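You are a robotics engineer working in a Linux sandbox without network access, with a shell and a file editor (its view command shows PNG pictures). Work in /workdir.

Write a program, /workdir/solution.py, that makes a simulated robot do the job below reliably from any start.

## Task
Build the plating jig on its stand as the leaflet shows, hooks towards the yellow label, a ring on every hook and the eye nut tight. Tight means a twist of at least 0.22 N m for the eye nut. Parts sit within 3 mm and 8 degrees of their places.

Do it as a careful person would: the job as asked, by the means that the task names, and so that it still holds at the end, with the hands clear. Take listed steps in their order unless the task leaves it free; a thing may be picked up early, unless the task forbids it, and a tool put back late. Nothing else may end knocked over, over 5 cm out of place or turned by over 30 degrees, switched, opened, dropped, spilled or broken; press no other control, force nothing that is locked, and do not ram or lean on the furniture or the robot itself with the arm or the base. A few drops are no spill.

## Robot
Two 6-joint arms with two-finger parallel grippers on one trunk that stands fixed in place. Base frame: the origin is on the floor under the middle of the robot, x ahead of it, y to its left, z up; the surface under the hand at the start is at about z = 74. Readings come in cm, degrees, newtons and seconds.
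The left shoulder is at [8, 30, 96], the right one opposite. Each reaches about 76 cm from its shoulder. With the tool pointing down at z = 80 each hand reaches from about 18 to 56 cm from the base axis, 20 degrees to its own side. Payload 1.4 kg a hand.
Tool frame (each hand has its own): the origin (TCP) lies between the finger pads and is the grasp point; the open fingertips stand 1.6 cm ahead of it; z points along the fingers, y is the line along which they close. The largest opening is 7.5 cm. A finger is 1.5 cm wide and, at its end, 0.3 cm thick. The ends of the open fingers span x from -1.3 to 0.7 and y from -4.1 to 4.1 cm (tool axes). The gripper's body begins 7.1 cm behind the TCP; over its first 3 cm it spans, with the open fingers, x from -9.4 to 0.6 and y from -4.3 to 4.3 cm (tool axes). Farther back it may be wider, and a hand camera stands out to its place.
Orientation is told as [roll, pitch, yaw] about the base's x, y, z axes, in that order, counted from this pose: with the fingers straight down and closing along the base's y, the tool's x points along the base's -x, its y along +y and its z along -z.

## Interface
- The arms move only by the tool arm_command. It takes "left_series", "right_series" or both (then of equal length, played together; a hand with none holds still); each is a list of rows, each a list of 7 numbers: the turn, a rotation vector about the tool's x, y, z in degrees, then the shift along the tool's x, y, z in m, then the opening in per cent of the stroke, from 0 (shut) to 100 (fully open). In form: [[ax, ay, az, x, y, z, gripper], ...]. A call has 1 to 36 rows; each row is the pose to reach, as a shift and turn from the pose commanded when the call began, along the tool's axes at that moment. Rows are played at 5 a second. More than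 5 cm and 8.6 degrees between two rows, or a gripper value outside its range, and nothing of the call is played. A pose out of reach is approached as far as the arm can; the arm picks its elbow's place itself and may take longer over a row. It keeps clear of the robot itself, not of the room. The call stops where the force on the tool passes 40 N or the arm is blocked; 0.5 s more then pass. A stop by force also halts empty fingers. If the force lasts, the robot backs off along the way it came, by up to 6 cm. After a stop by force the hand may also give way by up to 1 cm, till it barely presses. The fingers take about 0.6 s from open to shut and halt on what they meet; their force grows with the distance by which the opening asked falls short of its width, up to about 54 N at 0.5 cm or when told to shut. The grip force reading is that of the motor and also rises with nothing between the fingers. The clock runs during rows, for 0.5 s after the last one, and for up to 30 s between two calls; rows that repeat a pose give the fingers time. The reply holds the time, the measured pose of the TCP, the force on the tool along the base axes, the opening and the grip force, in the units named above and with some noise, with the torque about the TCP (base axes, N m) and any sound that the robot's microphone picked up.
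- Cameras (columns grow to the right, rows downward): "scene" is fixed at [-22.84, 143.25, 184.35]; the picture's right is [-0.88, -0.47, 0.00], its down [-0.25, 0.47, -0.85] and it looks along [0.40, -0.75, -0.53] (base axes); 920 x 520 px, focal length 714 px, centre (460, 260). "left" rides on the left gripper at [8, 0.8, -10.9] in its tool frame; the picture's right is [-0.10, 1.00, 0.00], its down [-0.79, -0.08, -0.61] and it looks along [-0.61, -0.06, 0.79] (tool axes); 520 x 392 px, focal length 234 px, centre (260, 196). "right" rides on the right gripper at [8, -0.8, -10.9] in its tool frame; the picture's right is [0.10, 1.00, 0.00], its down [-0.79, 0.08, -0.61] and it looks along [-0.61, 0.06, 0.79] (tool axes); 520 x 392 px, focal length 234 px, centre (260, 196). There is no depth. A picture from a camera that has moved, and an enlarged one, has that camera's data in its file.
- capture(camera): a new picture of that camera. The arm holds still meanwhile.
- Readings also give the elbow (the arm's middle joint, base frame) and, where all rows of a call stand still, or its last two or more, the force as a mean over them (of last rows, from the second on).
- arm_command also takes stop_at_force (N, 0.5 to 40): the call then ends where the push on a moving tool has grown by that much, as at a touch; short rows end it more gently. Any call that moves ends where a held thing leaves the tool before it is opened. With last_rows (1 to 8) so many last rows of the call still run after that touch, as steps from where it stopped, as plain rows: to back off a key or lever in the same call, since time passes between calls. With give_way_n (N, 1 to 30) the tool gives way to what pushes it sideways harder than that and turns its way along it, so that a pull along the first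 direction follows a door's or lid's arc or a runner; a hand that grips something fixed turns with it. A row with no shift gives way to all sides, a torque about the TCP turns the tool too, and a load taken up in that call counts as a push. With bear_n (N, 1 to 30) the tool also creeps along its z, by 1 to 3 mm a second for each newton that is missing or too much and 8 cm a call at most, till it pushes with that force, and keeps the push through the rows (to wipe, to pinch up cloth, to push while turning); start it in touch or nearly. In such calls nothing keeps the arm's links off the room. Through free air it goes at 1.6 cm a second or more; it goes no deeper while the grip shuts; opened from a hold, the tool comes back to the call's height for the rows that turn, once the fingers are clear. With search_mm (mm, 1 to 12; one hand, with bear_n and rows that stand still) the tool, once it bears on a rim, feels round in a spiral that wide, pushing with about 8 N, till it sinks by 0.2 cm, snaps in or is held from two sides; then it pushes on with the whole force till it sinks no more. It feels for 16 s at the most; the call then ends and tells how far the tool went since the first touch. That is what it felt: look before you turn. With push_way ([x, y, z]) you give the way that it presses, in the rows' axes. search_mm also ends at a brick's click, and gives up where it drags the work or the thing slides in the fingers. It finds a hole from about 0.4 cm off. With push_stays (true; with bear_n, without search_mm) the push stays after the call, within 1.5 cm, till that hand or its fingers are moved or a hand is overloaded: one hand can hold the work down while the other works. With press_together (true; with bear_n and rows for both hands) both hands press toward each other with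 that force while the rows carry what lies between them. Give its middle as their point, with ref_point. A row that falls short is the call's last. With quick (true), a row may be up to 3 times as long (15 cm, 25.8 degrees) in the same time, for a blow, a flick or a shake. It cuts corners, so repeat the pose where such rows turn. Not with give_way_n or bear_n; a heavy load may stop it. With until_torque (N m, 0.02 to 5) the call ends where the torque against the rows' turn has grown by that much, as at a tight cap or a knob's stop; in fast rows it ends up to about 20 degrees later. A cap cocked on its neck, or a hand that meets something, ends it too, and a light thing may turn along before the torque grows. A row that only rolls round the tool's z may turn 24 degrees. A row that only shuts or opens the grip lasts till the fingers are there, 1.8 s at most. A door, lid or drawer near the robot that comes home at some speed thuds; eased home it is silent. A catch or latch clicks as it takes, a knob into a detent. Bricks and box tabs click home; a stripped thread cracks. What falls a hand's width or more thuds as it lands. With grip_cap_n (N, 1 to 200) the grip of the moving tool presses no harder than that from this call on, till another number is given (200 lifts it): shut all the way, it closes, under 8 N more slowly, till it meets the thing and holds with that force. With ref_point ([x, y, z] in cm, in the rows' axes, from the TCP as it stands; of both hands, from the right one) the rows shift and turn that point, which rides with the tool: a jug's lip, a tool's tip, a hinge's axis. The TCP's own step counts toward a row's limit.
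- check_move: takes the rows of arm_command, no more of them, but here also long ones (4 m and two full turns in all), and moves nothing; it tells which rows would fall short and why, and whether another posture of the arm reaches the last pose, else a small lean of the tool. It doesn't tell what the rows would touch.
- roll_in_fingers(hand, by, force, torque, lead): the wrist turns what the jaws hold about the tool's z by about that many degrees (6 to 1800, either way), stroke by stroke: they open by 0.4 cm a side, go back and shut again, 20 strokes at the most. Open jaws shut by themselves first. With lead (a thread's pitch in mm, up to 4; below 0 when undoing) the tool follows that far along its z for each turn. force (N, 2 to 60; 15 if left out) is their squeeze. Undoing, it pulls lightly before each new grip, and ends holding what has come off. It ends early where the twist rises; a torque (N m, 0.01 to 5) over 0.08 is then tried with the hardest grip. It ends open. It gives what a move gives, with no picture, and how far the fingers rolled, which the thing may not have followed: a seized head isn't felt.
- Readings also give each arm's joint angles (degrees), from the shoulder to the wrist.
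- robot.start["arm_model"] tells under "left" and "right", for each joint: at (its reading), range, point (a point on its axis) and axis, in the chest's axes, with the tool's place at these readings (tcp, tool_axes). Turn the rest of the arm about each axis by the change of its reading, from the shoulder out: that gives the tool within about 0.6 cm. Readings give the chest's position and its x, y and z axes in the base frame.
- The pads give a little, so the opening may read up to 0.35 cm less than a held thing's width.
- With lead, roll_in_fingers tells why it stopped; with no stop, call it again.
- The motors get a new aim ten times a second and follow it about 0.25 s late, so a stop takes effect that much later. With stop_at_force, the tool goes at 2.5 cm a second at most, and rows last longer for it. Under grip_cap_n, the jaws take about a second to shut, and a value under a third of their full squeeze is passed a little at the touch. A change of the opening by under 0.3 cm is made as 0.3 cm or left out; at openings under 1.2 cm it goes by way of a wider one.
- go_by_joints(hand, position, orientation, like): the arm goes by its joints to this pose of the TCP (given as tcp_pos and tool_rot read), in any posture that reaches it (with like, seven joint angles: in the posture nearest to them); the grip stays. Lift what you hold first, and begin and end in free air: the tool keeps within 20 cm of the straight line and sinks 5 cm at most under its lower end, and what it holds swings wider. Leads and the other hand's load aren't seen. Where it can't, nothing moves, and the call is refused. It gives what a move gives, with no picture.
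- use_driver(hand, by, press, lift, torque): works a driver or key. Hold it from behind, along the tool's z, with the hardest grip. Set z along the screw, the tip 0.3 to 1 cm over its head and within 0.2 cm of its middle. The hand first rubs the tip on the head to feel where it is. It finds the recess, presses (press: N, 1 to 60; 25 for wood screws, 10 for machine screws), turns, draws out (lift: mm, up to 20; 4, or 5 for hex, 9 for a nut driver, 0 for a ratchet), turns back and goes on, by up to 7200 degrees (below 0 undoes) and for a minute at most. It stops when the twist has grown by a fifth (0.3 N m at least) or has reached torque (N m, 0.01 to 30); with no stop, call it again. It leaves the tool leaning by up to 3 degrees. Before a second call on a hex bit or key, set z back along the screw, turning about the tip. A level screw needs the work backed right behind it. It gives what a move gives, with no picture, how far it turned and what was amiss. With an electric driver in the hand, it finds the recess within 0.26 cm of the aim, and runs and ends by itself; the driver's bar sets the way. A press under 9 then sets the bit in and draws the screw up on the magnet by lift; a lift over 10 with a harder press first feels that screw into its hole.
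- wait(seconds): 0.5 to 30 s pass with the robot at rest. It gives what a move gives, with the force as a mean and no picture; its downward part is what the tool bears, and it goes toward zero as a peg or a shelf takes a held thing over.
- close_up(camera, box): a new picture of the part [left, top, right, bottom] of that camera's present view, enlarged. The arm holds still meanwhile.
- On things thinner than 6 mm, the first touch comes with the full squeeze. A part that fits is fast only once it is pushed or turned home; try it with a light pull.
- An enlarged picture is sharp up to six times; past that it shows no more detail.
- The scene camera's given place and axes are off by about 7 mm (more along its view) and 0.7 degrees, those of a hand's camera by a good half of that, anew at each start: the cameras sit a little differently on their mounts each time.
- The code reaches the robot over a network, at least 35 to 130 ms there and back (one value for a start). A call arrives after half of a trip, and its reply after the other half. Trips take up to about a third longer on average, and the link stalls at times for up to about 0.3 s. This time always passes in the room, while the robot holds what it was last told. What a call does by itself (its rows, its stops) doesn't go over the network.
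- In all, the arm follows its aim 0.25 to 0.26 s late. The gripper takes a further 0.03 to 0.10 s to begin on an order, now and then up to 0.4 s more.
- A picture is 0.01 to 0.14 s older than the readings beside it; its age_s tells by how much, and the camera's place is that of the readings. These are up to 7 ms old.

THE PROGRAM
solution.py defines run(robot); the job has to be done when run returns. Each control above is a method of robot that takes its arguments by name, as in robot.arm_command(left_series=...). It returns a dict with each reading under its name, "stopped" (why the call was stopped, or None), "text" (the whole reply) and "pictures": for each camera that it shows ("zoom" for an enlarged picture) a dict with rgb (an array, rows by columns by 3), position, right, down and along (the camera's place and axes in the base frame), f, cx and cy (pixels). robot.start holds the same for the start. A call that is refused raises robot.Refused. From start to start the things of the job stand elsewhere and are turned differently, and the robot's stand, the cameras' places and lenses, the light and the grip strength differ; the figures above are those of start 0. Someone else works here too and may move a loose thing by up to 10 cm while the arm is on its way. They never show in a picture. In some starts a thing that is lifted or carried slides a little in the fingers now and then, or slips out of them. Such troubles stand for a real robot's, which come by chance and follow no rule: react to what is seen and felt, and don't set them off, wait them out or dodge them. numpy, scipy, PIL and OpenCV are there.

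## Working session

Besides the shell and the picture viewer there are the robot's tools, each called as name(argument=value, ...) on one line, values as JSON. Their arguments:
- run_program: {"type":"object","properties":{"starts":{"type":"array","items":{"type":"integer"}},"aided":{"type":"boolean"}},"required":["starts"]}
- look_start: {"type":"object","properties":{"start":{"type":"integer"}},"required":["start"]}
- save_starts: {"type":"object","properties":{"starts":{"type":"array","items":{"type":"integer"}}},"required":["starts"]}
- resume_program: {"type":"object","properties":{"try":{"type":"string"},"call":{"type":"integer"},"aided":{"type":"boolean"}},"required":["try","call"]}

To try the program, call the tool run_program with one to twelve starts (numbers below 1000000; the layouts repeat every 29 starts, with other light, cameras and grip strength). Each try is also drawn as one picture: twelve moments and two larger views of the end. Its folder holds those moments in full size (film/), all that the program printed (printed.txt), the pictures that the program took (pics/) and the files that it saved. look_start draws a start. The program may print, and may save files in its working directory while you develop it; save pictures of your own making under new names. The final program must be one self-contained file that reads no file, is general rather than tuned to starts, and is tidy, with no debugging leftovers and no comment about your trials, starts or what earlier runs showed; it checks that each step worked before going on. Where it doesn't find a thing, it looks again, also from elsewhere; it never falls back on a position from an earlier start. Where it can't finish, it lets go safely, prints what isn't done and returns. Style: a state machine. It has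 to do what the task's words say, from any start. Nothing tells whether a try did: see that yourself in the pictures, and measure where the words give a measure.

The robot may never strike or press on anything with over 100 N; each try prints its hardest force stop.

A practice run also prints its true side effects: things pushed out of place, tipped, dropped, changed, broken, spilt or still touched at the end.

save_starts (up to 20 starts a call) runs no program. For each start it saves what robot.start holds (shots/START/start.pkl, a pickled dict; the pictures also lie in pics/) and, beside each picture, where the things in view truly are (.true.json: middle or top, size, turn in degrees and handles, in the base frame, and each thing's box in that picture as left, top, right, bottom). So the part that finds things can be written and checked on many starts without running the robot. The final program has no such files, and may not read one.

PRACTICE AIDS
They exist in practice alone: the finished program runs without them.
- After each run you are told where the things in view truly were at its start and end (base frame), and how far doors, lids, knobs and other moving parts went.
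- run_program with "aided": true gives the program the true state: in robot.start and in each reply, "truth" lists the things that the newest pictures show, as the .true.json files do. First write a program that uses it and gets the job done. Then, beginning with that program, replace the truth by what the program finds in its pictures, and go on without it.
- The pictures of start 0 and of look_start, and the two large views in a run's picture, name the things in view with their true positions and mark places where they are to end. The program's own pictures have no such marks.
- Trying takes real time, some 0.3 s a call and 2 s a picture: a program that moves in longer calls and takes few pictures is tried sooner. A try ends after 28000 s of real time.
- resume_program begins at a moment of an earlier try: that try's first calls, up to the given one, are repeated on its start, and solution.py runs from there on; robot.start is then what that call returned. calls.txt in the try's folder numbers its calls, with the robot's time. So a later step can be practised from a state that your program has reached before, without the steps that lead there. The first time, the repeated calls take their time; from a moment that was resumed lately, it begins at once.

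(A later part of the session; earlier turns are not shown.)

```bash
cd /workdir; cat src/f_plan.py
```

```text
# ---------------------------------------------------------------- grasps, places and plans

STAND_OFF, LIFT = 4.0, 3.0
WIDE_GAPE, NUT_PILOT = 5.4, 0.65
NUT_SEAT = STUD_FOOT + WASHER_HEIGHT
Hold = namedtuple("Hold", "pose width cost lifts shallow", defaults=(True, False))
Plan = namedtuple("Plan", "hand thing grasp hold berth")


def hold(point, azimuth, pitch, spot, width, cost=0.0, lifts=True, roll=0.0):
    """A grasp, in the thing's frame, that brings a spot (x, z) of the tool to the point."""
    return Hold(shift(*point) @ pointing(azimuth, pitch, roll) @ shift(-spot[0], 0, -spot[1]), width, cost, lifts)


def low_tip(pitch):
    """The spot of the fingertip that comes nearest to the table."""
    return 0.6 * min(pitch / 30, 1), 1.6


def bar_holds():
    """By the hub from the hooks' side, to build with; by the hub otherwise, to turn; by an arm or hook, to drag."""
    holds = [hold((-0.55 * side, 0, 0.25 + 1.17 * math.sin(math.radians(pitch))), 90 - 90 * side, pitch,
                  (-0.55, 1.6), 2.8, 0.2) for side in (1, -1) for pitch in (30, 44, 47, 50, 53)]
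    for azimuth in (90, -90):
        holds += [hold((0, 0, 0.3), azimuth, pitch, low_tip(pitch), 2.8) for pitch in (0, 15, 30, 45)]
        holds += [hold((0, y, 0.3), azimuth, pitch, low_tip(pitch), 1.04, 0.5, False)
                  for y in (-9.5, -6.5, 6.5, 9.5) for pitch in (15, 30, 45)]
        holds += [hold((0, math.copysign(10, -azimuth), 0.3), azimuth + skew, pitch, low_tip(pitch), 1.04, cost, False)
                  for skew, pitch, cost in ((0, 50, 1), (14, 45, 3), (-14, 45, 3), (27, 42, 5), (-27, 42, 5))]
    pinches = ((-2.6, 0.05, 35, 0, 1), (-2.6, 0.05, 50, 0, 1), (-3.1, 0.25, 52, 0, 2), (-3.0, 0.6, 56, 25, 3),
               (-3.0, 0.6, 56, -25, 3))
    return holds + [hold((x, y, z), 0, pitch, low_tip(pitch), 0.56, cost, False, roll)
                    for y in HOOK_PLACES for x, z, pitch, roll, cost in pinches]


def nut_holds():
    """By the eye, flat or across; by the collar, for a nut that has toppled."""
    holds = [hold((0, 0, EYE_CENTRE), azimuth, pitch, (0, 0.2), width, cost)
             for azimuth, width, cost in ((90, 0.7, 0), (0, 3.4, 1.5)) for pitch in (25, 40, 48, 54, 57)]
    return holds + [hold((0, 0, 0.9), azimuth, pitch, (0, 1.1), 2.4, 2.5)
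                    for azimuth in (0, 90) for pitch in (52, 58, 64)]


def ring_holds(kind):
    """Pinches of the wire: skewed about it, leaning along it, and more or less deep between the fingers."""
    line, thickness, _ = SHAPES[kind].wire
    places = (-0.7, 0, 0.7) if kind == "triangle ring" else (0,)
    upright = itertools.product(places, range(-45, 46, 15), range(-60, 61, 20), (0.75, 1.0))
    skewed = itertools.product((0,), (-90, -75, -60, 60, 75, 90), (-45, -25, 0, 25, 45), (0.9, 1.35))
    holds = []
    for along, twist, lean, depth in itertools.chain(upright, skewed):
        T = (turn("x", 180) @ shift(0, along, -line[:, 2].min()) @ turn("y", twist) @ pointing(90, lean)
             @ shift(0.1, 0, -depth))
        if hand_shape(2 * thickness + 0.35).distance(carry(inverse(T), line)).min() > thickness - 0.02:
            cost = (twist / 60) ** 2 + (lean / 110) ** 2 + 1.2 * (depth - 0.75)
            holds.append(Hold(T, 2 * thickness, cost, shallow=depth > 1.2))
    return holds


HOLDS = {
    "tube": [hold((0, 0, z), 0, pitch, (0, 0.9), 2.8) for pitch in (0, 25, 45, 52, 58, 64) for z in (1.0, 1.5)],
    "bar": bar_holds(),
    "washer": [hold((0, 0, -WASHER_HEIGHT / 2), 0, pitch, low_tip(pitch), 2.8, pitch / 100)
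               for pitch in (0, 20, 35, 42, 50, 55)],
    "nut": nut_holds(),
    **{kind: ring_holds(kind) for kind in RING_KINDS},
}


@lru_cache(maxsize=None)
def symmetries(kind):
    """Turns after which a thing looks the same."""
    if kind in RING_KINDS:
        spins, flip = turn("x", np.arange(0, 360, 120 if kind == "triangle ring" else 15)), turn("z", 180)
    elif kind in ("tube", "washer"):
        spins, flip = turn("z", np.arange(0, 360, 12)), turn("x", 180)
    else:
        return turn("z", [0, 180] if kind == "nut" else [0])
    return np.concatenate([spins, spins @ flip])


class Berth:
    """A place for a thing on an anchor (None: the table), the poses that will do there, and the way in.

    The way is a list of moves of the goal in the anchor's frame, from the stand-off to where the hand lets go.
    A part that is lost within the catchment, along x and y, may have dropped into the berth.
    """

    catchment = (2.2, 3.5)

    def __init__(self, kind, anchor, rest, way, slack):
        self.kind, self.anchor, self.rest, self.way, self.slack = kind, anchor, rest, way, slack
        self.goals, self.costs, self.thing = rest @ symmetries(kind), 0.0, None

    def base(self):
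        return np.eye(4) if self.anchor is None else self.anchor.world()

    def place(self):
        return self.base() @ self.rest


class PostBerth(Berth):
    """A place on the post, at a level above the table; entry is the rise at which the part clears the stud."""

    catchment = (10.0, 10.0)

    def __init__(self, kind, stand, level):
        self.entry = STUD_TOP - level
        way = shift(z=np.r_[self.entry + 1.8, np.linspace(self.entry, 0, int(self.entry / 5) + 2)])
        super().__init__(kind, stand, shift(z=level - SHAPES[kind].corners[0, 2]), way,
                         spread(0.05, 0.05, 0.1, 1.5, 1.5, 2.5))
        if kind == "nut":
            self.goals, self.slack = self.rest @ turn("z", np.arange(0, 360, 5)), spread(0.03, 0.03, 0.2, 0.7, 0.7, 15)


class HookBerth(Berth):
    """A ring's place on a hook; the ring may come in swung a little about the hook's dip."""

    def __init__(self, kind, bar, place):
        line, thickness, _ = SHAPES[kind].wire
        drop = 2.0 if kind == "triangle ring" else math.sqrt((line[0, 1] - thickness) ** 2 - 0.28 ** 2)
        way = shift([-3.3, -2.0, -1.1, 0, 0], 0, [drop + 0.72, drop + 0.72, drop + 0.68, drop + 0.1, 0.2])
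        self.dip, swings = shift(DIP_X, place, DIP_Z), np.array([0, -7, 7, -14, 14])
        super().__init__(kind, bar, self.dip @ shift(z=-drop), way, spread(0.25, 0.1, 0.08, 4, 3, 8))
        self.goals = ((self.dip @ turn("y", swings) @ shift(z=-drop))[:, None] @ symmetries(kind)).reshape(-1, 4, 4)
        self.costs = np.repeat((swings / 11) ** 2, len(symmetries(kind)))


def post_berths(stand):
    """The places on the post, from the bottom up; the nut's is where it starts on the thread."""
    berths, level = [], PLATE_TOP
    for kind in ("tube", "bar") * 3 + ("washer",):
        berths.append(PostBerth(kind, stand, level))
        level += np.ptp(SHAPES[kind].corners[:, 2])
    return berths + [PostBerth("nut", stand, STUD_TOP - NUT_PILOT)]


def table_berth(kind, rest, way=shift(z=[LIFT, 0.05])):
    return Berth(kind, None, rest, way, in_own_axes(ON_TABLE + LEVEL, pose(rest[:3, :3], (0, 0, 0))))


def lift_for(thing):
    """How far a thing is raised once it is gripped."""
    return {"hand": 0.0, "bar": 0.5}.get(thing.support(), LIFT)


class Planner:
    """Rates grasps by the joints' spare travel and the room round the hand; below zero means impossible.

    With a whim above zero the holds are rated partly by chance, so that a step that failed is tried another way.
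    """

    def __init__(self, bench):
        self.bench, self.whim = bench, 0.0

    def rate(self, hand, stages, costs, left_out=()):
        """Score of each candidate; a stage holds their tool poses and openings at one moment."""
        least_spare, least_room = (3, 0.2) if hand.load is None else (1, 0.05)
        alive, spare, joints = np.flatnonzero(np.isfinite(costs)), np.full(len(costs), 25.0), []
        for tools, _ in stages:
            joints.append(np.zeros((len(costs), 6)))
            joints[-1][alive], left = hand.solve(tools[alive])
            spare[alive] = np.minimum(spare[alive], left)
            alive = alive[spare[alive] > least_spare]
        ease = 15 + 1.5 * np.sqrt(np.maximum(spare, 0) / 25) - costs
        alive = alive[np.argsort(-ease[alive] + RANDOM.uniform(0, 1, len(alive)))][:700]
        room = np.full(len(costs), 1.5)
        for (_, openings), angles in zip(stages, joints):
            if len(alive):
                found = self.bench.clearance(hand, angles[alive], openings[alive], left_out, alone=True)
                room[alive] = np.minimum(room[alive], found)
                alive = alive[room[alive] > least_room]
        score = np.full(len(costs), -np.inf)
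        score[alive] = ease[alive] + 1.2 * np.log(room[alive])
        return score

    def picks(self, hand, thing, T, wanted=True, dragging=False):
        """For each hold, the score of the best way to take the thing at T, and that grasp."""
        holds = HOLDS[thing.kind]
        grasps = symmetries(thing.kind) @ np.array([hold.pose for hold in holds])[:, None]
        tools = (shift(z=0.4 * thing.propped) @ T @ grasps).reshape(-1, 4, 4)
        apt = np.array([(hold.lifts or dragging) and (thing.parent is None or not hold.shallow) for hold in holds])
        costs = [hold.cost for hold in holds] + RANDOM.uniform(0, self.whim, len(holds))
        costs, widths = (np.repeat(each, grasps.shape[1])
                         for each in (np.where(apt & wanted, costs, np.inf), [hold.width for hold in holds]))
        stages = [(tools @ shift(z=-STAND_OFF * share), widths + GAPE) for share in (0, 0.5, 1)]
        stages.append((shift(z=0 if dragging else lift_for(thing)) @ tools, widths))
        score = self.rate(hand, stages, costs, [thing]).reshape(len(holds), -1)
        return score.max(1), grasps[np.arange(len(holds)), score.argmax(1)]

    def places(self, hand, berth, holds, wanted=True, left_out=()):
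        """For each hold, the score of the best way into the berth, and that goal."""
        goals = (berth.goals @ np.array([hold.pose for hold in holds])[:, None]).reshape(-1, 4, 4)
        widths = np.repeat([hold.width for hold in holds], len(berth.goals))
        costs = np.where(wanted, np.zeros(len(holds)), np.inf)[:, None] + berth.costs + np.zeros(len(berth.goals))
        way = berth.base() @ berth.way
        last = way[-1] @ goals
        stages = [(last, widths + LET_GO)] + [(move @ goals, widths) for move in way[:-1]]
        stages.append((last @ shift(z=-STAND_OFF), widths + LET_GO))
        score = self.rate(hand, stages, costs.ravel(), left_out).reshape(len(holds), -1)
        return score.max(1), berth.goals[score.argmax(1)]

    def deliver(self, hand, berths):
        """The best of the berths for what a hand holds, and the goal there; None if it can reach none."""
        held = [hand.hold._replace(pose=inverse(hand.load.T))]
        options = [(*self.places(hand, berth, held), berth) for berth in berths]
        options = [(score[0], berth, goals[0]) for score, goals, berth in options if score[0] > 0]
        return max(options, key=lambda option: option[0])[1:] if options else None

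    def later_picks(self, hand, thing, T, wanted=True):
        """The scores that the holds will have once the jig stands."""
        self.bench.foreseen = [(JIG, stand.world()) for stand in self.bench.all_of("stand")]
        scores = self.picks(hand, thing, T, wanted)[0]
        self.bench.foreseen = []
        return scores

    def hemmed_in(self, thing):
        """Whether neither hand could lift the thing once the jig stands."""
        return not any(np.isfinite(self.later_picks(hand, thing, thing.world())).any() for hand in self.bench.hands)

    def ring_plans(self, rings, berths):
        """Plans, best first and None where there is none, that take one of the rings to a hook or on its way."""
        yield self.direct(rings, berths)
        yield from (self.fetch(ring, berths[0]) for ring in rings)

    def stack_plans(self, parts, berths):
        """Plans, best first and None where there is none, that lead to a part in the first of the post's berths.

        Parts that the jig would hem in are used first, or are moved out before the next bar goes on.
        """
        kind, berth_for = berths[0].kind, {berth.kind: berth for berth in berths[::-1]}
        hemmed = [part for part in parts if part.kind in berth_for and part.tries["moved"] < 5 and self.hemmed_in(part)]
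        first = self.direct([part for part in hemmed if part.kind == kind], berths[:1])
        for part in hemmed if kind == "bar" else []:
            if first is None or part is not first.thing:
                yield self.relay(part, berth_for[part.kind]) or self.bring_near(part)
        yield first
        parts = [part for part in parts if part.kind == kind]
        yield self.direct(parts, berths[:1])
        yield from (self.relay(part, berths[0]) for part in parts)
        yield from (self.bring_near(part) for part in parts)

    def direct(self, things, berths):
        """A plan that takes one of the things to one of the berths and leaves good plans for the other berths."""
        holds = HOLDS[berths[0].kind]
        scores, plans = np.full((len(berths), max(len(things), len(berths))), -100.0), {}
        for hand in self.bench.hands if things else []:
            picks = [self.picks(hand, thing, thing.world()) for thing in things]
            wanted = np.any([np.isfinite(score) for score, _ in picks], 0)
            for row, berth in enumerate(berths if wanted.any() else []):
                placing = self.places(hand, berth, holds, wanted, things if len(things) == 1 else ())[0]
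                for column, (picking, grasps) in enumerate(picks):
                    best = np.argmax(picking + placing)
                    if picking[best] + placing[best] > scores[row, column]:
                        scores[row, column] = picking[best] + placing[best]
                        plans[row, column] = Plan(hand, things[column], grasps[best], holds[best], berth)
        pairs = [pair for pair in zip(*linear_sum_assignment(-scores)) if pair in plans]
        return plans[max(pairs, key=scores.__getitem__)] if pairs else None

    def fetch(self, thing, berth):
        """A plan that takes the thing with the best hold there is, whether or not that suits the berth."""
        options = [(*self.picks(hand, thing, thing.world()), hand) for hand in self.bench.hands]
        score, grasps, hand = max(options, key=lambda option: option[0].max())
        best = score.argmax()
        return Plan(hand, thing, grasps[best], HOLDS[thing.kind][best], berth) if score[best] > 0 else None

    def handover(self, giver, berths):
        """Joint angles at which a hand best holds out its ring, and the plan of the hand that takes it."""
        bench, ring, taker = self.bench, giver.load, giver.partner
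        holds = HOLDS[ring.kind]
        ends = np.array([self.places(taker, berth, holds, left_out=[ring])[0] for berth in berths])
        lows, highs = (32, -10, TABLE + 12, -30, 20, -100), (48, 10, TABLE + 30, 100, 100, 100)
        x, y, z, inward, pitch, roll = RANDOM.uniform(lows, highs, (600, 6)).T
        joints, spare = giver.solve(shift(x, y, z) @ pointing(-giver.sign * inward, pitch, roll))
        joints = joints[spare > 12]
        joints, options = joints[bench.clearance(giver, joints, loaded=True, alone=True) > 2.5], []
        for count, angles in enumerate(joints[:40]):
            bench.giver = giver.parts(angles) + [(CAMERA, giver.frames(angles)[-1])]
            onward = ends.max(0) if count < 25 and np.isfinite(ends).any() else np.zeros(len(holds))
            picking, grasps = self.picks(taker, ring, giver.frames(angles)[-1] @ ring.T, np.isfinite(onward))
            best = np.argmax(picking + onward)
            plan = Plan(taker, ring, grasps[best], holds[best], berths[ends[:, best].argmax()])
            options += [(picking[best] + onward[best], angles, plan)] if picking[best] > 0 else []
            if len(options) >= 6:
                break
        bench.giver = []
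        return max(options, key=lambda option: option[0])[1:] if options else None

    def swing(self, nut):
        """The hand, pitch and middle azimuth that best allow a quarter turn round the nut's eye."""
        eye, options = carry(nut.world(), (0, 0, EYE_CENTRE)), []
        pitches, asides = (grid.ravel() for grid in np.meshgrid(np.arange(35, 76, 5), np.arange(-20, 21, 10)))
        for hand in self.bench.hands:
            middles = asides + azimuth_of(eye - hand.origin[:3, 3])
            stages = [(shift(*eye) @ pointing(middles + aside, pitches), np.full(len(pitches), WIDE_GAPE))
                      for aside in (-50, 0, 50)]
            score = self.rate(hand, stages, np.abs(pitches - 55) / 100, [nut])
            options.append((score.max(), hand, pitches[score.argmax()], middles[score.argmax()]))
        return max(options, key=lambda option: option[0])[1:]

    def free_spots(self, thing, count, rest=None):
        """Resting poses with room round them, on the part of the table where the parts were seen."""
        rest, balls, edges = resting(thing.kind)[0] if rest is None else rest, load_balls(thing.kind), self.bench.edges
        places = RANDOM.uniform([25, -35, -180], [65, 65, 180], (60 * count, 3))
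        places = places[np.argsort(np.linalg.norm(places[:, :2] - thing.world()[:2, 3], axis=1)
                                   * RANDOM.uniform(0.3, 1, len(places)))]
        spots = shift(*places[:, :2].T, TABLE) @ turn("z", places[:, 2]) @ rest
        points = carry(spots, balls[:, :3])
        room = 4 - (points[..., :2] @ edges[:, :2].T + edges[:, 2]).max(2)
        for shape, T in self.bench.solids(thing):
            room = np.minimum(room, shape.distance(carry(inverse(T), points).reshape(-1, 3)).reshape(room.shape))
        return spots[(room - balls[:, 3]).min(1) > 3.0][:count]

    def aside(self, hand):
        """A berth on the table for what a hand holds: in its resting pose if that can be, else as it is held."""
        thing, balls = hand.load, load_balls(hand.load.kind)
        tilted = pose(thing.world()[:3, :3], (0, 0, 0))
        as_held = shift(z=(balls[:, 3] - carry(tilted, balls[:, :3])[:, 2]).max()) @ tilted
        for rest in (None, as_held):
            for spot in self.free_spots(thing, 60, rest):
                berth = table_berth(thing.kind, spot)
                if self.deliver(hand, [berth]):
                    return berth
        return None

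    def relay(self, thing, berth):
        """A plan that sets the thing down where a hand can then take it to the berth."""
        hands = self.bench.hands
        ends = [self.places(hand, berth, HOLDS[thing.kind], left_out=[thing])[0] for hand in hands]
        return self.move(thing, lambda spot: max((self.later_picks(hand, thing, spot, np.isfinite(end)) + end).max()
                                                 for hand, end in zip(hands, ends)))

    def bring_near(self, thing):
        """A plan that sets the thing down where clearly more holds reach it, or else drags it nearer."""
        def holds_at(T):
            return sum(np.isfinite(self.later_picks(hand, thing, T)).sum() for hand in self.bench.hands)

        needed = holds_at(thing.world()) + 2
        return self.move(thing, lambda spot: holds_at(spot) - needed) or self.drag(thing)

    def move(self, thing, worth):
        """A plan that sets the thing down on a free spot whose worth is above zero."""
        holds, hands, options = HOLDS[thing.kind], self.bench.hands, []
        picks = [self.picks(hand, thing, thing.world()) for hand in hands]
        for spot in self.free_spots(thing, 150) if np.isfinite([score for score, _ in picks]).any() else []:
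            onward, stop = worth(spot), table_berth(thing.kind, spot)
            for hand, (picking, grasps) in zip(hands, picks) if onward > 0 else []:
                total = picking + self.places(hand, stop, holds, np.isfinite(picking), [thing])[0]
                best = total.argmax()
                if total[best] > 0:
                    options.append((onward + total[best], Plan(hand, thing, grasps[best], holds[best], stop)))
            if len(options) >= 6:
                break
        return max(options, key=lambda option: option[0])[1] if options else None

    def drag(self, thing):
        """A plan that pulls a far thing along the table towards the robot."""
        holds, T, balls = HOLDS[thing.kind], thing.world(), load_balls(thing.kind)
        for length, aside, hand in itertools.product((12, 7, 4), (0, 25, -25, 50, -50), self.bench.hands):
            picking, grasps = self.picks(hand, thing, T, dragging=True)
            pull = length * turn("z", azimuth_of(hand.origin[:3, 3] - T[:3, 3]) + aside)[:3, 0]
            stop = table_berth(thing.kind, shift(*pull) @ T, shift(*np.outer(-pull, [0.6, 0.3, 0])))
            swept = carry(stop.way @ stop.rest, balls[:, :3]).reshape(-1, 3)
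            if min(shape.distance(carry(inverse(place), swept)).min() for shape, place in self.bench.solids(thing)) > 2:
                total = picking + self.places(hand, stop, holds, np.isfinite(picking), [thing])[0]
                if total.max() > 0:
                    return Plan(hand, thing, grasps[total.argmax()], holds[total.argmax()]._replace(lifts=False), stop)
        return None
```

```bash
cd /workdir; sed -n 1,330p src/g_job.py
```

```text
# ---------------------------------------------------------------- the job

FIRST_LOOKOUTS = ((52, 15), (52, 45), (52, -10))
LOOKOUTS = ((-17, 5), (-15, 35), (8, 33), (0, 0), (-15, -26), (2, -28), (10, -10), (-22, -8), (12, 14), (-5, 20))
AROUND = ((0, 0), (-10, 0), (0, 14), (0, -14), (10, 0))
IN_GRIP = spread(0.12, 0.03, 0.12, 1.0, 2.0, 1.0)
RING_IN_GRIP = spread(0.15, 0.04, 0.15, 5.0, 4.0, 3.0)
SLIDING = spread(0.4, 0.05, 0.4, 5.0, 10.0, 4.0)
DROPPED_IN_SLOT = spread(0.15, 1.2, 0.04, 2.0, 5.0, 1.0)
ASKEW = 6.5
THREAD_LEAD, FULL_TWIST, ENOUGH_TWIST = 0.16, 0.35, 0.3
PATIENCE, MOST_STEPS = 9, 700


class Builder:
    """The state machine: each state does its step, checks it and returns the next state."""

    def __init__(self, robot):
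        self.bench = Bench(robot)
        self.planner = Planner(self.bench)
        self.berths, self.given_up, self.inspected = [], [], False
        self.plan, self.goal, self.escape = None, None, []
        self.troubles = self.searches = 0
        self.swing, self.wound, self.undoing, self.idle_twists = None, 0.0, False, [0.1]

    def run(self):
        state = self.survey
        for _ in range(MOST_STEPS):
            try:
                state = state()
            except (Trouble, ArithmeticError, LookupError, ValueError) as trouble:
                print(f"{state.__name__}: {trouble}")
                self.troubles += 1
                state = self.recover if self.troubles < 2 * PATIENCE else None
            if state is None:
                break
        self.finish()

    # ------------------------------------------------------------ finding

    def near_stand(self, offset):
        return self.bench.all_of("stand")[0].world()[:2, 3] + offset

    def scan_spot(self, spot, fallen):
        """Scans a part of the table with a hand that can see it."""
        bench, (x, y) = self.bench, spot
        points = block((x - 4, x + 4), (y - 4, y + 4), (TABLE + 1,))
        for hand in bench.hands[::1 if y > 5 else -1]:
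            bench.park(hand.partner)
            if bench.go_and_see(hand, points, (28, 40) if fallen else (38, 52), (40, 75) if x > 45 else (58, 80),
                                left_out=bench.things, alone=True):
                bench.scan(hand, points, fallen)
                return

    def survey(self):
        bench = self.bench
        for hand in bench.hands:
            if hand.pose()[2, 3] < TABLE + 20:
                hand.line(shift(-8, 0, 14) @ hand.pose(), 1.0)
                bench.park(hand)
        for spot in FIRST_LOOKOUTS * 3:
            if not bench.all_of("stand"):
                self.scan_spot(spot + 2 * RANDOM.normal(size=2), False)
        for count, offset in enumerate(LOOKOUTS * 3 * len(bench.all_of("stand"))):
            if count < 5 or bench.missing():
                self.scan_spot(self.near_stand(offset) + RANDOM.normal(size=2) * count / 8, False)
        return self.begin if bench.all_of("stand") and bench.all_of("leaflet") else None

    def begin(self):
        corners = np.vstack([carry(T, shape.corners) for shape, T in self.bench.solids()])
        self.bench.surveyed, self.bench.edges = True, ConvexHull(corners[:, :2]).equations
        self.berths = post_berths(self.bench.all_of("stand")[0])
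        return self.choose

    def seek(self, thing):
        """Looks at a thing from up to three sides, with empty hands; says whether it is where it should be."""
        bench = self.bench
        for elevations, aside in (((12, 42), 0), ((40, 70), 25), ((20, 55), -25)):
            points = thing.corners()
            for hand in bench.hands[::1 if points[0, 1] > 5 else -1]:
                azimuths = azimuth_of(points[0] - hand.origin[:3, 3]) / 2 + aside + np.array([-25, 25])
                if bench.go_and_see(hand, points, (22, 36), elevations, azimuths, [thing.parent, thing], alone=True):
                    if bench.look_at(hand, thing):
                        return True
                    break
        return False

    def dropped_in(self, thing):
        """Looks whether a lost part has dropped into a berth, or a slot of the rack, right below it."""
        slots = [Berth(kind, rack, slot, None, DROPPED_IN_SLOT)
                 for kind, slot in RING_SLOTS for rack in self.bench.all_of("rack")]
        last_seen = thing.world()
        for berth in self.next_berths() + slots:
            if berth.kind == thing.kind and np.all(np.abs(berth.place() - last_seen)[:2, 3] < berth.catchment):
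                thing.put(berth.anchor, berth.rest, berth.slack)
                if self.seek(thing):
                    if berth not in slots:
                        self.fill(berth, thing)
                    return
        thing.lose(last_seen)

    def search(self):
        """Looks for parts that have moved or fallen: where they were last, round there, then all over the table."""
        bench = self.bench
        self.searches += 1
        lost = [thing for thing in bench.things if thing.lost and not thing.sought]
        for thing in lost:
            self.dropped_in(thing)
            thing.sought = True
        kinds = {thing.kind for thing in lost} or set(bench.missing())
        spots = [thing.world()[:2, 3] + offset for thing in lost for offset in AROUND]
        for spot in spots + [self.near_stand(offset) for offset in LOOKOUTS]:
            if kinds.intersection(bench.missing()):
                self.scan_spot(spot + self.searches * RANDOM.normal(size=2), True)
        for berth in self.berths:
            if berth.thing is not None and berth.thing.lost and berth.kind not in bench.missing():
                berth.thing = None
        return self.choose

    # ------------------------------------------------------------ choosing

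    def empty_berths(self):
        return [berth for berth in self.berths if berth.thing is None and berth not in self.given_up]

    def next_berths(self):
        """The empty berths of the leaflet's next step."""
        empty = self.empty_berths()
        return [berth for berth in empty if berth is empty[0] or berth.kind == empty[0].kind in RING_KINDS]

    def loose(self, *kinds):
        """The parts of these kinds that are still to be used, nearest first."""
        placed = [berth.thing for berth in self.berths]
        parts = [thing for kind in kinds for thing in self.bench.all_of(kind)
                 if thing not in placed and not thing.tries["given up"]]
        return sorted(parts, key=lambda thing: thing.world()[0, 3])

    def choose(self):
        berths = self.next_berths()
        if any(thing.lost and not thing.sought for thing in self.bench.things):
            return self.search
        if not berths:
            return None if self.inspected else self.inspect
        things = self.loose(berths[0].kind)
        if not things and self.searches < 2:
            return self.search
        if self.troubles >= PATIENCE:
            return self.give_up
        if things and things[0].kind == "nut" and things[0].support() == "stand":
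            return self.face_nut
        self.planner.whim = np.clip(0.5 * (self.troubles - 1), 0, 2)
        plans = (self.planner.ring_plans(things, berths) if berths[0].kind in RING_KINDS else
                 self.planner.stack_plans(self.loose(*STACK_KINDS), self.empty_berths()))
        self.plan = next(filter(None, plans), None)
        if self.plan is None:
            self.troubles += PATIENCE // 3
        return self.choose if self.plan is None else self.reach

    def give_up(self):
        """Goes on without one ring; without a part of the stack nothing more can be built."""
        berths = self.next_berths()
        self.given_up += berths[:1] if berths[0].kind in RING_KINDS else self.berths
        if self.plan is not None and self.plan.thing.kind == berths[0].kind:
            self.plan.thing.tries["given up"] += 1
        self.troubles = 0
        return self.choose

    # ------------------------------------------------------------ picking

    def reach(self):
        """Brings the open hand before the part and looks whether that is still as planned."""
        bench, (hand, thing, grasp, hold, _) = self.bench, self.plan
        hand.opening, planned = hold.width + GAPE, thing.world() @ grasp
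        bench.make_room(hand, planned @ shift(z=[-STAND_OFF, 0]))
        bench.travel(hand, planned @ shift(z=-STAND_OFF))
        thing.stir(0.3)
        if not bench.look_at(hand, thing):
            if thing.support() == "table" or thing.support() != "hand" and not self.seek(thing):
                thing.lose(thing.world())
            raise Trouble(f"the {thing.kind} does not show before the hand")
        distance, angle = apart(planned, thing.world() @ grasp)
        if distance > 1.2 or angle > 12:
            raise Trouble(f"the {thing.kind} is not as it was seen")
        return self.grasp

    def grasp(self):
        hand, thing, grasp, hold, _ = self.plan
        self.escape = [hand.pose()]
        hand.line(thing.world() @ grasp @ shift(z=-1.5), 0.4)
        self.bench.look_at(hand, thing)
        T = thing.world() @ grasp
        hand.line(T, 0.2, free=False)
        back = unit(-T[:3, 2] + [0, 0, 0.5 * (thing.support() == "table")])
        hand.settle(T, 1.2 * back, np.array([0.2, 0.2, 0.2]))
        if np.linalg.norm(hand.miss(T)) > 0.6:
            hand.adrift = True
            raise Trouble(f"the fingers did not get round the {thing.kind}")
        error = step_of(inverse(hand.pose()) @ thing.world() @ grasp)
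        if not max(hold.width - 0.5, 0.1) < hand.grip(0, 4) < hold.width + 0.4:
            raise Trouble(f"the {thing.kind} is not between the fingers")
        held, support = nudge(error * [1, 0, 1, 0, 1, 0]) @ inverse(grasp), thing.support()
        thing.put(hand.tool, held, in_own_axes(RING_IN_GRIP if thing.kind in RING_KINDS else IN_GRIP, held),
                  in_own_axes(SLIDING, held))
        hand.load, hand.hold, self.escape = thing, hold, []
        if support == "hand":
            return self.part_hands
        if not hold.lifts:
            return self.pull
        return self.straighten if support == "bar" else self.lift

    def lift(self):
        """Raises the part. A ring that binds in its slot is held loosely and wagged, or else left there."""
        hand, thing = self.plan.hand, self.plan.thing
        start = hand.pose()
        T = shift(z=LIFT) @ start
        hand.line(T, 0.3, free=False)
        if hand.miss(T)[2] < -LIFT / 2:
            hand.grip(0, 2, LOOSE_SQUEEZE)
            hand.stir_round(T, 0.35, 0.0)
            hand.grip(0, 3)
            thing.stir(0.7)
        if hand.miss(T)[2] < -LIFT / 2:
            hand.line(start, 0.2, free=False)
            hand.load, self.escape = None, [start @ shift(z=-STAND_OFF)]
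            thing.lose(thing.world())
            raise Trouble(f"the {thing.kind} does not come up")
        self.bench.look(hand, [thing])
        return self.bring

    def pull(self):
        self.goal = self.plan.berth.rest
        self.plan.hand.line(self.way_in()[-1], 0.25, free=False)
        return self.release

    def offer(self):
        """Holds a ring out for the other hand, which takes it in a way that suits a hook."""
        bench, (giver, ring, *_) = self.bench, self.plan
        ring.tries["offered"] += 1
        self.troubles += ring.tries["offered"] > 2
        found = self.planner.handover(giver, self.next_berths()) if ring.tries["offered"] % 5 else None
        if found is None:
            return self.put_aside
        joints, plan = found
        bench.park(plan.hand)
        bench.travel(giver, giver.frames(joints)[-1])
        ring.stir(0.15)
        bench.look(giver, [ring])
        self.plan, bench.giver = plan, giver.parts() + [(CAMERA, giver.pose())]
        return self.reach

    def part_hands(self):
        taker, giver = self.plan.hand, self.plan.hand.partner
        giver.load, self.bench.giver = None, []
        giver.grip(giver.hold.width + LET_GO, 3)
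        giver.line(giver.pose() @ shift(z=-2 * STAND_OFF), 0.3)
        self.bench.park(giver)
        self.bench.look(taker, [taker.load])
        return self.bring

    # ------------------------------------------------------------ placing

    def way_in(self):
        """The tool's poses on the way into the berth, by the newest beliefs."""
        return self.plan.berth.base() @ self.plan.berth.way @ self.goal @ inverse(self.plan.thing.T)

    def bring(self):
        """Carries the part to where the way into a berth begins."""
        hand, thing, _, _, berth = self.plan
        berths = [each for each in self.next_berths() if each.kind == thing.kind and self.troubles < PATIENCE]
        found = self.planner.deliver(hand, [berth] if berth.anchor is None else berths)
        if found is None:
            return self.offer if thing.kind in RING_KINDS and berths else self.put_aside
        berth, self.goal = found
        self.plan = self.plan._replace(berth=berth)
        self.bench.make_room(hand, self.way_in()[:1])
        self.bench.travel(hand, self.way_in()[0])
        if berth.anchor is None:
            return self.set_down
        return self.hang if thing.kind in RING_KINDS else self.thread

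    def watchers(self, points, azimuths, elevations):
        """The free hand, if it can be brought to see the points, and the working one."""
        hand, thing, _, _, berth = self.plan
        other = hand.partner
        placed = self.bench.go_and_see(other, points, (22, 36), elevations, azimuths, [berth.anchor, thing])
        return [other, hand] if placed else [hand]

    def watch_stud(self):
        """Looks at the stud and the part over it; says whether both showed."""
        hand, thing, _, _, berth = self.plan
        azimuths = np.sort(azimuth_of(hand.pose()[:, 2]) + hand.sign * np.array([50, 105]))
        points = carry(berth.base(), block((-0.7, 0.7), (-0.7, 0.7), (STUD_TOP - 2.5, STUD_TOP + 3)))
        watchers = self.watchers(points, azimuths, (8, 35))[::-1]
        return np.array([self.bench.look(each, [berth.anchor, thing], points) for each in watchers], bool).any(0).all()

    def thread(self):
        """Brings the part over the stud, then lowers it down the post."""
        hand, thing, _, _, berth = self.plan
        berth.anchor.stir(0.2)
        thing.stir(0.15)
        if not self.watch_stud():
            raise Trouble(f"the {thing.kind} does not show over the stud")
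        tolerance = {"tube": 0.25, "bar": 0.15}.get(thing.kind, 0.08)
        for _ in range(3):
            T = self.on_post(berth.entry + 0.6)
            hand.line(T, 0.15)
            hand.settle(T, (0, 0, 1.2), np.array([tolerance, tolerance, 0.45]))
            self.watch_stud()
            if np.linalg.norm(hand.miss(self.on_post(0))[:2]) < 1.5 * tolerance:
                break
        self.escape = [self.way_in()[0]]
        if thing.kind == "nut":
            berth.rest, self.wound, self.undoing = self.goal, 0.0, False
            self.lower(-0.25, 0.08, 0.5)
            return self.release
        self.lower(berth.entry - 1.0, 0.08, 0.6)
        return self.slide

    def slide(self):
        """Takes the part past the post's shoulder and down to its berth."""
        hand, berth = self.plan.hand, self.plan.berth
        self.bench.make_room(hand, self.way_in())
        stages = [(berth.entry - 3.4, 0.12, 0.7)] * int(berth.entry > 3.5)
        stages += [(rise, 0.35, 1.5) for rise in berth.way[2:-1, 2, 3]] + [(0, 0.3, 0.4)]
        for stage in stages:
            if not self.lower(*stage):
                break
        return self.release
```

```bash
cd /workdir; sed -n 331,622p src/g_job.py
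```

```text
    def on_post(self, rise):
        """The tool's pose when the part is so high above its berth."""
        return self.plan.berth.base() @ shift(z=rise) @ self.goal @ inverse(self.plan.thing.T)

    def lower(self, rise, pace, tolerance):
        """Lowers the part and says whether it got there; where it catches, stirs it with more and more pressure.

        A part that jams below the post's shoulder is held loosely, so that it can straighten itself.
        """
        hand, T = self.plan.hand, self.on_post(rise)
        hand.line(T, pace, free=False)
        if hand.miss(T)[2] > tolerance and self.past_shoulder():
            hand.grip(0, 2, LOOSE_SQUEEZE)
            hand.line(T, 0.1, free=False)
        for radius, press in ((0.15, 0.7), (0.25, 1.5), (0.35, 2.0), (0.2, 4.0)):
            if hand.miss(T)[2] > tolerance:
                hand.stir_round(T, radius, press)
        if hand.miss(T)[2] > tolerance and not self.past_shoulder():
            raise Trouble(f"the {self.plan.thing.kind} does not go down the post")
        return hand.miss(T)[2] <= tolerance

    def past_shoulder(self):
        return self.plan.hand.miss(self.on_post(self.plan.berth.entry - 3.0))[2] < 0

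    def watch_hook(self, whole_bar=False):
        """Looks at bar and ring, first from the front; says for each look whether they showed."""
        _, ring, _, _, berth = self.plan
        bar, seen = berth.anchor, []
        points = np.vstack([ring.corners(), carry(berth.place(), ring.shape.corners)])
        for hand in self.watchers(points, (-40, 40), (8, 40)):
            if whole_bar:
                self.bench.look(hand, [bar.parent, bar], bar.corners())
            seen.append(self.bench.look(hand, [bar, ring], points, 2.5))
        return np.array(seen, bool)

    def way_over_hook(self):
        """The way in, but with the hook aimed at the middle of what the fingers leave open of the ring."""
        way, ring = self.way_in(), self.plan.thing
        outward = unit(self.goal[:3, :3] @ (carry(inverse(ring.T), (0, 0, 1.2)) * [0, 1, 1]))
        return shift(*np.outer([0.3, 0.3, 0.3, 0.15, 0], self.plan.berth.base()[:3, :3] @ outward).T) @ way

    def hang(self):
        """Slips the ring over its hook and looks whether it is round it."""
        hand, ring, _, _, berth = self.plan
        bar = berth.anchor
        bar.stir(0.8)
        for share in (0.2, 0.7, 0.7):
            held = ring.T
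            ring.stir(share)
            if not self.watch_hook(whole_bar=True).any(0).all():
                raise Trouble(f"the {ring.kind} does not show before its hook")
            if apart(held, ring.T)[0] < 0.5:
                break
        way = self.way_over_hook()
        self.bench.make_room(hand, way)
        self.escape = [way[0]]
        hand.line(way[1], 0.15)
        hand.settle(way[1], -1.2 * berth.base()[:3, 0], np.array([0.5, 0.25, 0.25]))
        self.escape = [way[2], way[0]]
        hand.trace(np.concatenate([between(hand.pose(), way[2]), between(way[2], way[3])]), 0.1, free=False)
        bar.stir(0.8)
        ring.stir(0.4)
        seen = self.watch_hook().any(0).all()
        x, y, z = (inverse(berth.base() @ berth.dip) @ ring.world())[:3, 3]
        if not seen or x < -0.65 or math.hypot(y, z) > 1.2:
            raise Trouble(f"the {ring.kind} did not go over its hook")
        return self.seat

    def straighten(self):
        """A ring that hung askew has been gripped again; this lifts it off the hook's dip, to seat it anew."""
        hand, ring, _, _, berth = self.plan
        berth.thing, seen = None, inverse(berth.base()) @ ring.world()
        self.goal = berth.goals[np.argmin([apart(seen, goal)[1] for goal in berth.goals] + 30 * berth.costs)]
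        self.escape = list(self.way_over_hook()[[3, 2, 0]])
        hand.line(shift(z=0.6) @ self.way_in()[-1], 0.1, free=False)
        self.bench.look(hand, [berth.anchor, ring], ring.corners(), 2.5)
        return self.seat

    def seat(self):
        way = self.way_over_hook()
        self.escape = list(way[[3, 2, 0]])
        self.plan.hand.line(way[-1], 0.1, free=False)
        return self.release

    def set_down(self):
        self.plan.thing.stir(0.15)
        self.bench.look(self.plan.hand, [self.plan.thing])
        self.plan.hand.line(self.way_in()[-1], 0.2, free=False)
        return self.release

    def put_aside(self):
        """Sets the held part on a free spot of the table, to take it anew."""
        berth = self.planner.aside(self.plan.hand)
        if berth is None:
            raise Trouble(f"there is no room for the {self.plan.thing.kind}")
        self.plan, self.troubles = self.plan._replace(berth=berth), self.troubles + 1
        return self.bring

    def release(self):
        hand, thing, _, hold, berth = self.plan
        hand.load, self.escape = None, [hand.pose() @ shift(z=-STAND_OFF)]
        thing.put(berth.anchor, berth.rest, berth.slack)
        hand.grip(hold.width + LET_GO, 3)
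        self.back_out()
        return self.check_ring if thing.support() == "bar" else self.check

    def check(self):
        hand, thing, _, _, berth = self.plan
        if not (self.bench.look_at(hand, thing) or self.seek(thing)):
            thing.lose(thing.world())
            raise Trouble(f"the {thing.kind} does not show where it was put")
        if berth.anchor is None:
            thing.tries["moved"] += 1
        else:
            self.fill(berth, thing)
        return self.choose

    def check_ring(self):
        """A ring counts as hung when it shows from the front; if it hangs askew, it is gripped once more."""
        _, ring, _, _, berth = self.plan
        berth.anchor.stir(0.4)
        self.fill(berth, ring)
        seen = self.watch_hook()[:-1, 1]
        if not (seen.any() or self.seek(ring)):
            ring.lose(ring.world())
            raise Trouble(f"the {ring.kind} is not on its hook")
        turned = np.degrees(rotation_vector(ring.T[:3, :3]))
        if math.hypot(turned[2], turned[0] * (ring.kind == "triangle ring")) > ASKEW and ring.tries["seated"] < 2:
            ring.tries["seated"] += 1
            self.plan = self.planner.direct([ring], [berth])
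            return self.choose if self.plan is None else self.reach
        return self.choose

    def fill(self, berth, thing):
        """Books a part as placed; a bar brings four hooks. The nut counts only once it is tight."""
        if thing.kind != "nut":
            berth.thing, self.troubles, self.searches, self.inspected = thing, 0, 0, False
        if thing.kind == "bar":
            kind = RING_KINDS[sum(each.kind == "bar" and each.thing is not None for each in self.berths) - 1]
            after = self.berths.index(berth) + 1
            self.berths[after:after] = [HookBerth(kind, thing, place) for place in HOOK_PLACES]

    def inspect(self):
        """Looks once more at every ring, as later steps may have knocked one off."""
        hooks = [berth for berth in self.berths if berth.kind in RING_KINDS and berth.thing is not None]
        for berth in sorted(hooks, key=lambda berth: berth.rest[1, 3]):
            ring, sought = berth.thing, berth.thing.lost
            ring.put(berth.anchor, berth.rest, berth.slack)
            berth.anchor.stir(0.4)
            if not self.seek(ring):
                ring.lose(ring.world())
                ring.sought = sought
        self.inspected = True
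        return self.choose

    # ------------------------------------------------------------ the nut

    def round_stud(self, T, degrees):
        """Poses that carry T clockwise round the stud, sinking with the thread."""
        base, angles = self.plan.berth.base(), np.linspace(0, degrees, int(abs(degrees) / 3) + 1)
        return base @ shift(z=-THREAD_LEAD * angles / 360) @ turn("z", -angles) @ inverse(base) @ T

    def stroke(self):
        """Where the next stroke grips the nut's eye, flat or across, and how far it can turn from there."""
        nut, (pitch, middle), sense = self.plan.thing, self.swing, -1 if self.undoing else 1
        unused = (55 + sense * (middle - azimuth_of(nut.world()[:, 0]))) % 90
        eye = carry(self.plan.berth.base(), (0, 0, nut.T[2, 3] + EYE_CENTRE))
        return shift(*eye) @ pointing(middle + sense * (55 - unused), pitch) @ shift(z=-0.2), sense * (100 - unused)

    def face_nut(self):
        """Brings an open hand before the nut on the stud."""
        nut = self.loose("nut")[0]
        hand, *self.swing = self.planner.swing(nut)
        self.plan = Plan(hand, nut, None, Hold(None, WIDE_GAPE - GAPE, 0), self.next_berths()[0])
        hand.opening = WIDE_GAPE
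        self.bench.park(hand.partner)
        self.bench.travel(hand, self.stroke()[0] @ shift(z=-STAND_OFF))
        self.bench.look_at(hand, nut)
        return self.wind

    def twist(self):
        return self.plan.hand.reply[self.plan.hand.side + "_wrist_torque"][2]

    def wind(self):
        """One stroke: the open hand swings back round the nut's eye, grips it and turns it."""
        hand, nut = self.plan.hand, self.plan.thing
        hand.line(self.stroke()[0], 1.0)
        self.escape = [hand.pose() @ shift(z=-STAND_OFF)]
        nut.stir(0.4)
        if not self.bench.look_at(hand, nut):
            nut.lose(nut.world())
            raise Trouble("the nut does not show on the stud")
        T, degrees = self.stroke()
        distance, angle = apart(hand.pose(), T)
        if distance > 0.35 or angle > 5:
            hand.line(T, 0.5)
        else:
            T = shift(*-hand.miss(T)) @ hand.pose()
        if hand.grip(0, 3) < 0.3:
            raise Trouble("the nut is not between the fingers")
        before = hand.pose()
        ran = hand.trace(self.round_stud(T, degrees), 0.55, free=False, press=1.0,
                         until_torque=0.6 if self.undoing else 0.27)
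        self.book_turn(before)
        if not self.undoing and (not ran or self.twist() > np.median(self.idle_twists) + 0.12):
            return self.tighten
        self.idle_twists += [] if self.undoing else [self.twist()]
        hand.grip(WIDE_GAPE, 3)
        self.undoing &= self.wound > -90 and ran
        if self.wound > 8 * 360:
            raise Trouble("the nut does not come tight")
        return self.wind

    def book_turn(self, before):
        """Moves the nut by as much as the hand has turned it."""
        hand, nut, _, _, berth = self.plan
        turned = (azimuth_of(before[:, 1]) - azimuth_of(hand.pose()[:, 1]) + 180) % 360 - 180
        nut.T = berth.rest = shift(z=-THREAD_LEAD * turned / 360) @ nut.T @ turn("z", -turned)
        self.wound += turned
        self.escape = [hand.pose() @ shift(z=-STAND_OFF)]

    def tighten(self):
        """Turns on in small steps and reads the twist, less what the arm's own friction shows as twist."""
        hand, nut, _, _, berth = self.plan
        before, twists = hand.pose(), [0.0]
        path, spare = hand.solve(self.round_stud(before, 24)[1:])
        for goal in path[np.minimum.accumulate(spare) > 0]:
            hand.steer([goal] * 3, free=False)
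            twists.append(self.twist() - np.median(self.idle_twists))
            if twists[-1] > FULL_TWIST or len(twists) > 3 and twists[-1] < max(max(twists) - 0.07, 0.08):
                break
        hand.line(hand.pose(), 0.3, free=False)
        self.book_turn(before)
        hand.grip(WIDE_GAPE, 3)
        if max(twists) < ENOUGH_TWIST - 0.02 * min(nut.tries["firm"], 3):
            nut.tries["firm"] += max(twists) > 0.2
            return self.wind
        if self.wound < 540 and nut.T[2, 3] > NUT_SEAT + 0.25:
            self.undoing = True
            raise Trouble("the nut binds above its seat")
        berth.thing, self.troubles = nut, 0
        self.back_out()
        return self.choose

    # ------------------------------------------------------------ when things go wrong, and the end

    def back_out(self):
        """Leaves a tight place by the poses noted on the way in."""
        while self.escape:
            try:
                self.plan.hand.line(self.escape.pop(0), 0.25, free=False)
            except Trouble as trouble:
                print(f"backing out: {trouble}")

    def recover(self):
        """Backs out, then goes on with the part if it is still held."""
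        if not self.berths:
            return self.survey
        if self.escape and self.plan.hand.load is None:
            self.plan.hand.grip(self.plan.hold.width + GAPE, 3)
        self.back_out()
        self.bench.giver = []
        for hand in self.bench.hands:
            if hand.load is not None:
                hand.grip(0)
                self.plan = Plan(hand, hand.load, None, hand.hold, self.plan.berth)
                return self.bring if hand.hold.lifts else self.release
        return self.choose

    def finish(self):
        """Lets go of what is still held, takes the hands clear and tells what is not done."""
        self.bench.giver = []
        for hand in self.bench.hands:
            try:
                if hand.load is not None:
                    height, hand.load = hand.load.corners()[:, 2].min() - TABLE, None
                    hand.line(shift(z=-height) @ hand.pose(), 0.2, free=False, stop_at_force=20)
                    hand.grip(hand.hold.width + GAPE, 3)
                self.bench.park(hand)
            except Trouble as trouble:
                print(f"the {hand.side} hand is not clear: {trouble}")
        left = Counter(berth.kind for berth in self.berths if berth.thing is None or berth.thing.lost)
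        if not self.berths:
            print("Not done: nothing is built, as the stand or the leaflet was not found.")
        elif left:
            print("Not done:", ", ".join(f"{count} x {kind}" for kind, count in left.items()))
        else:
            print("The jig is built.")


def run(robot):
    Builder(robot).run()
```

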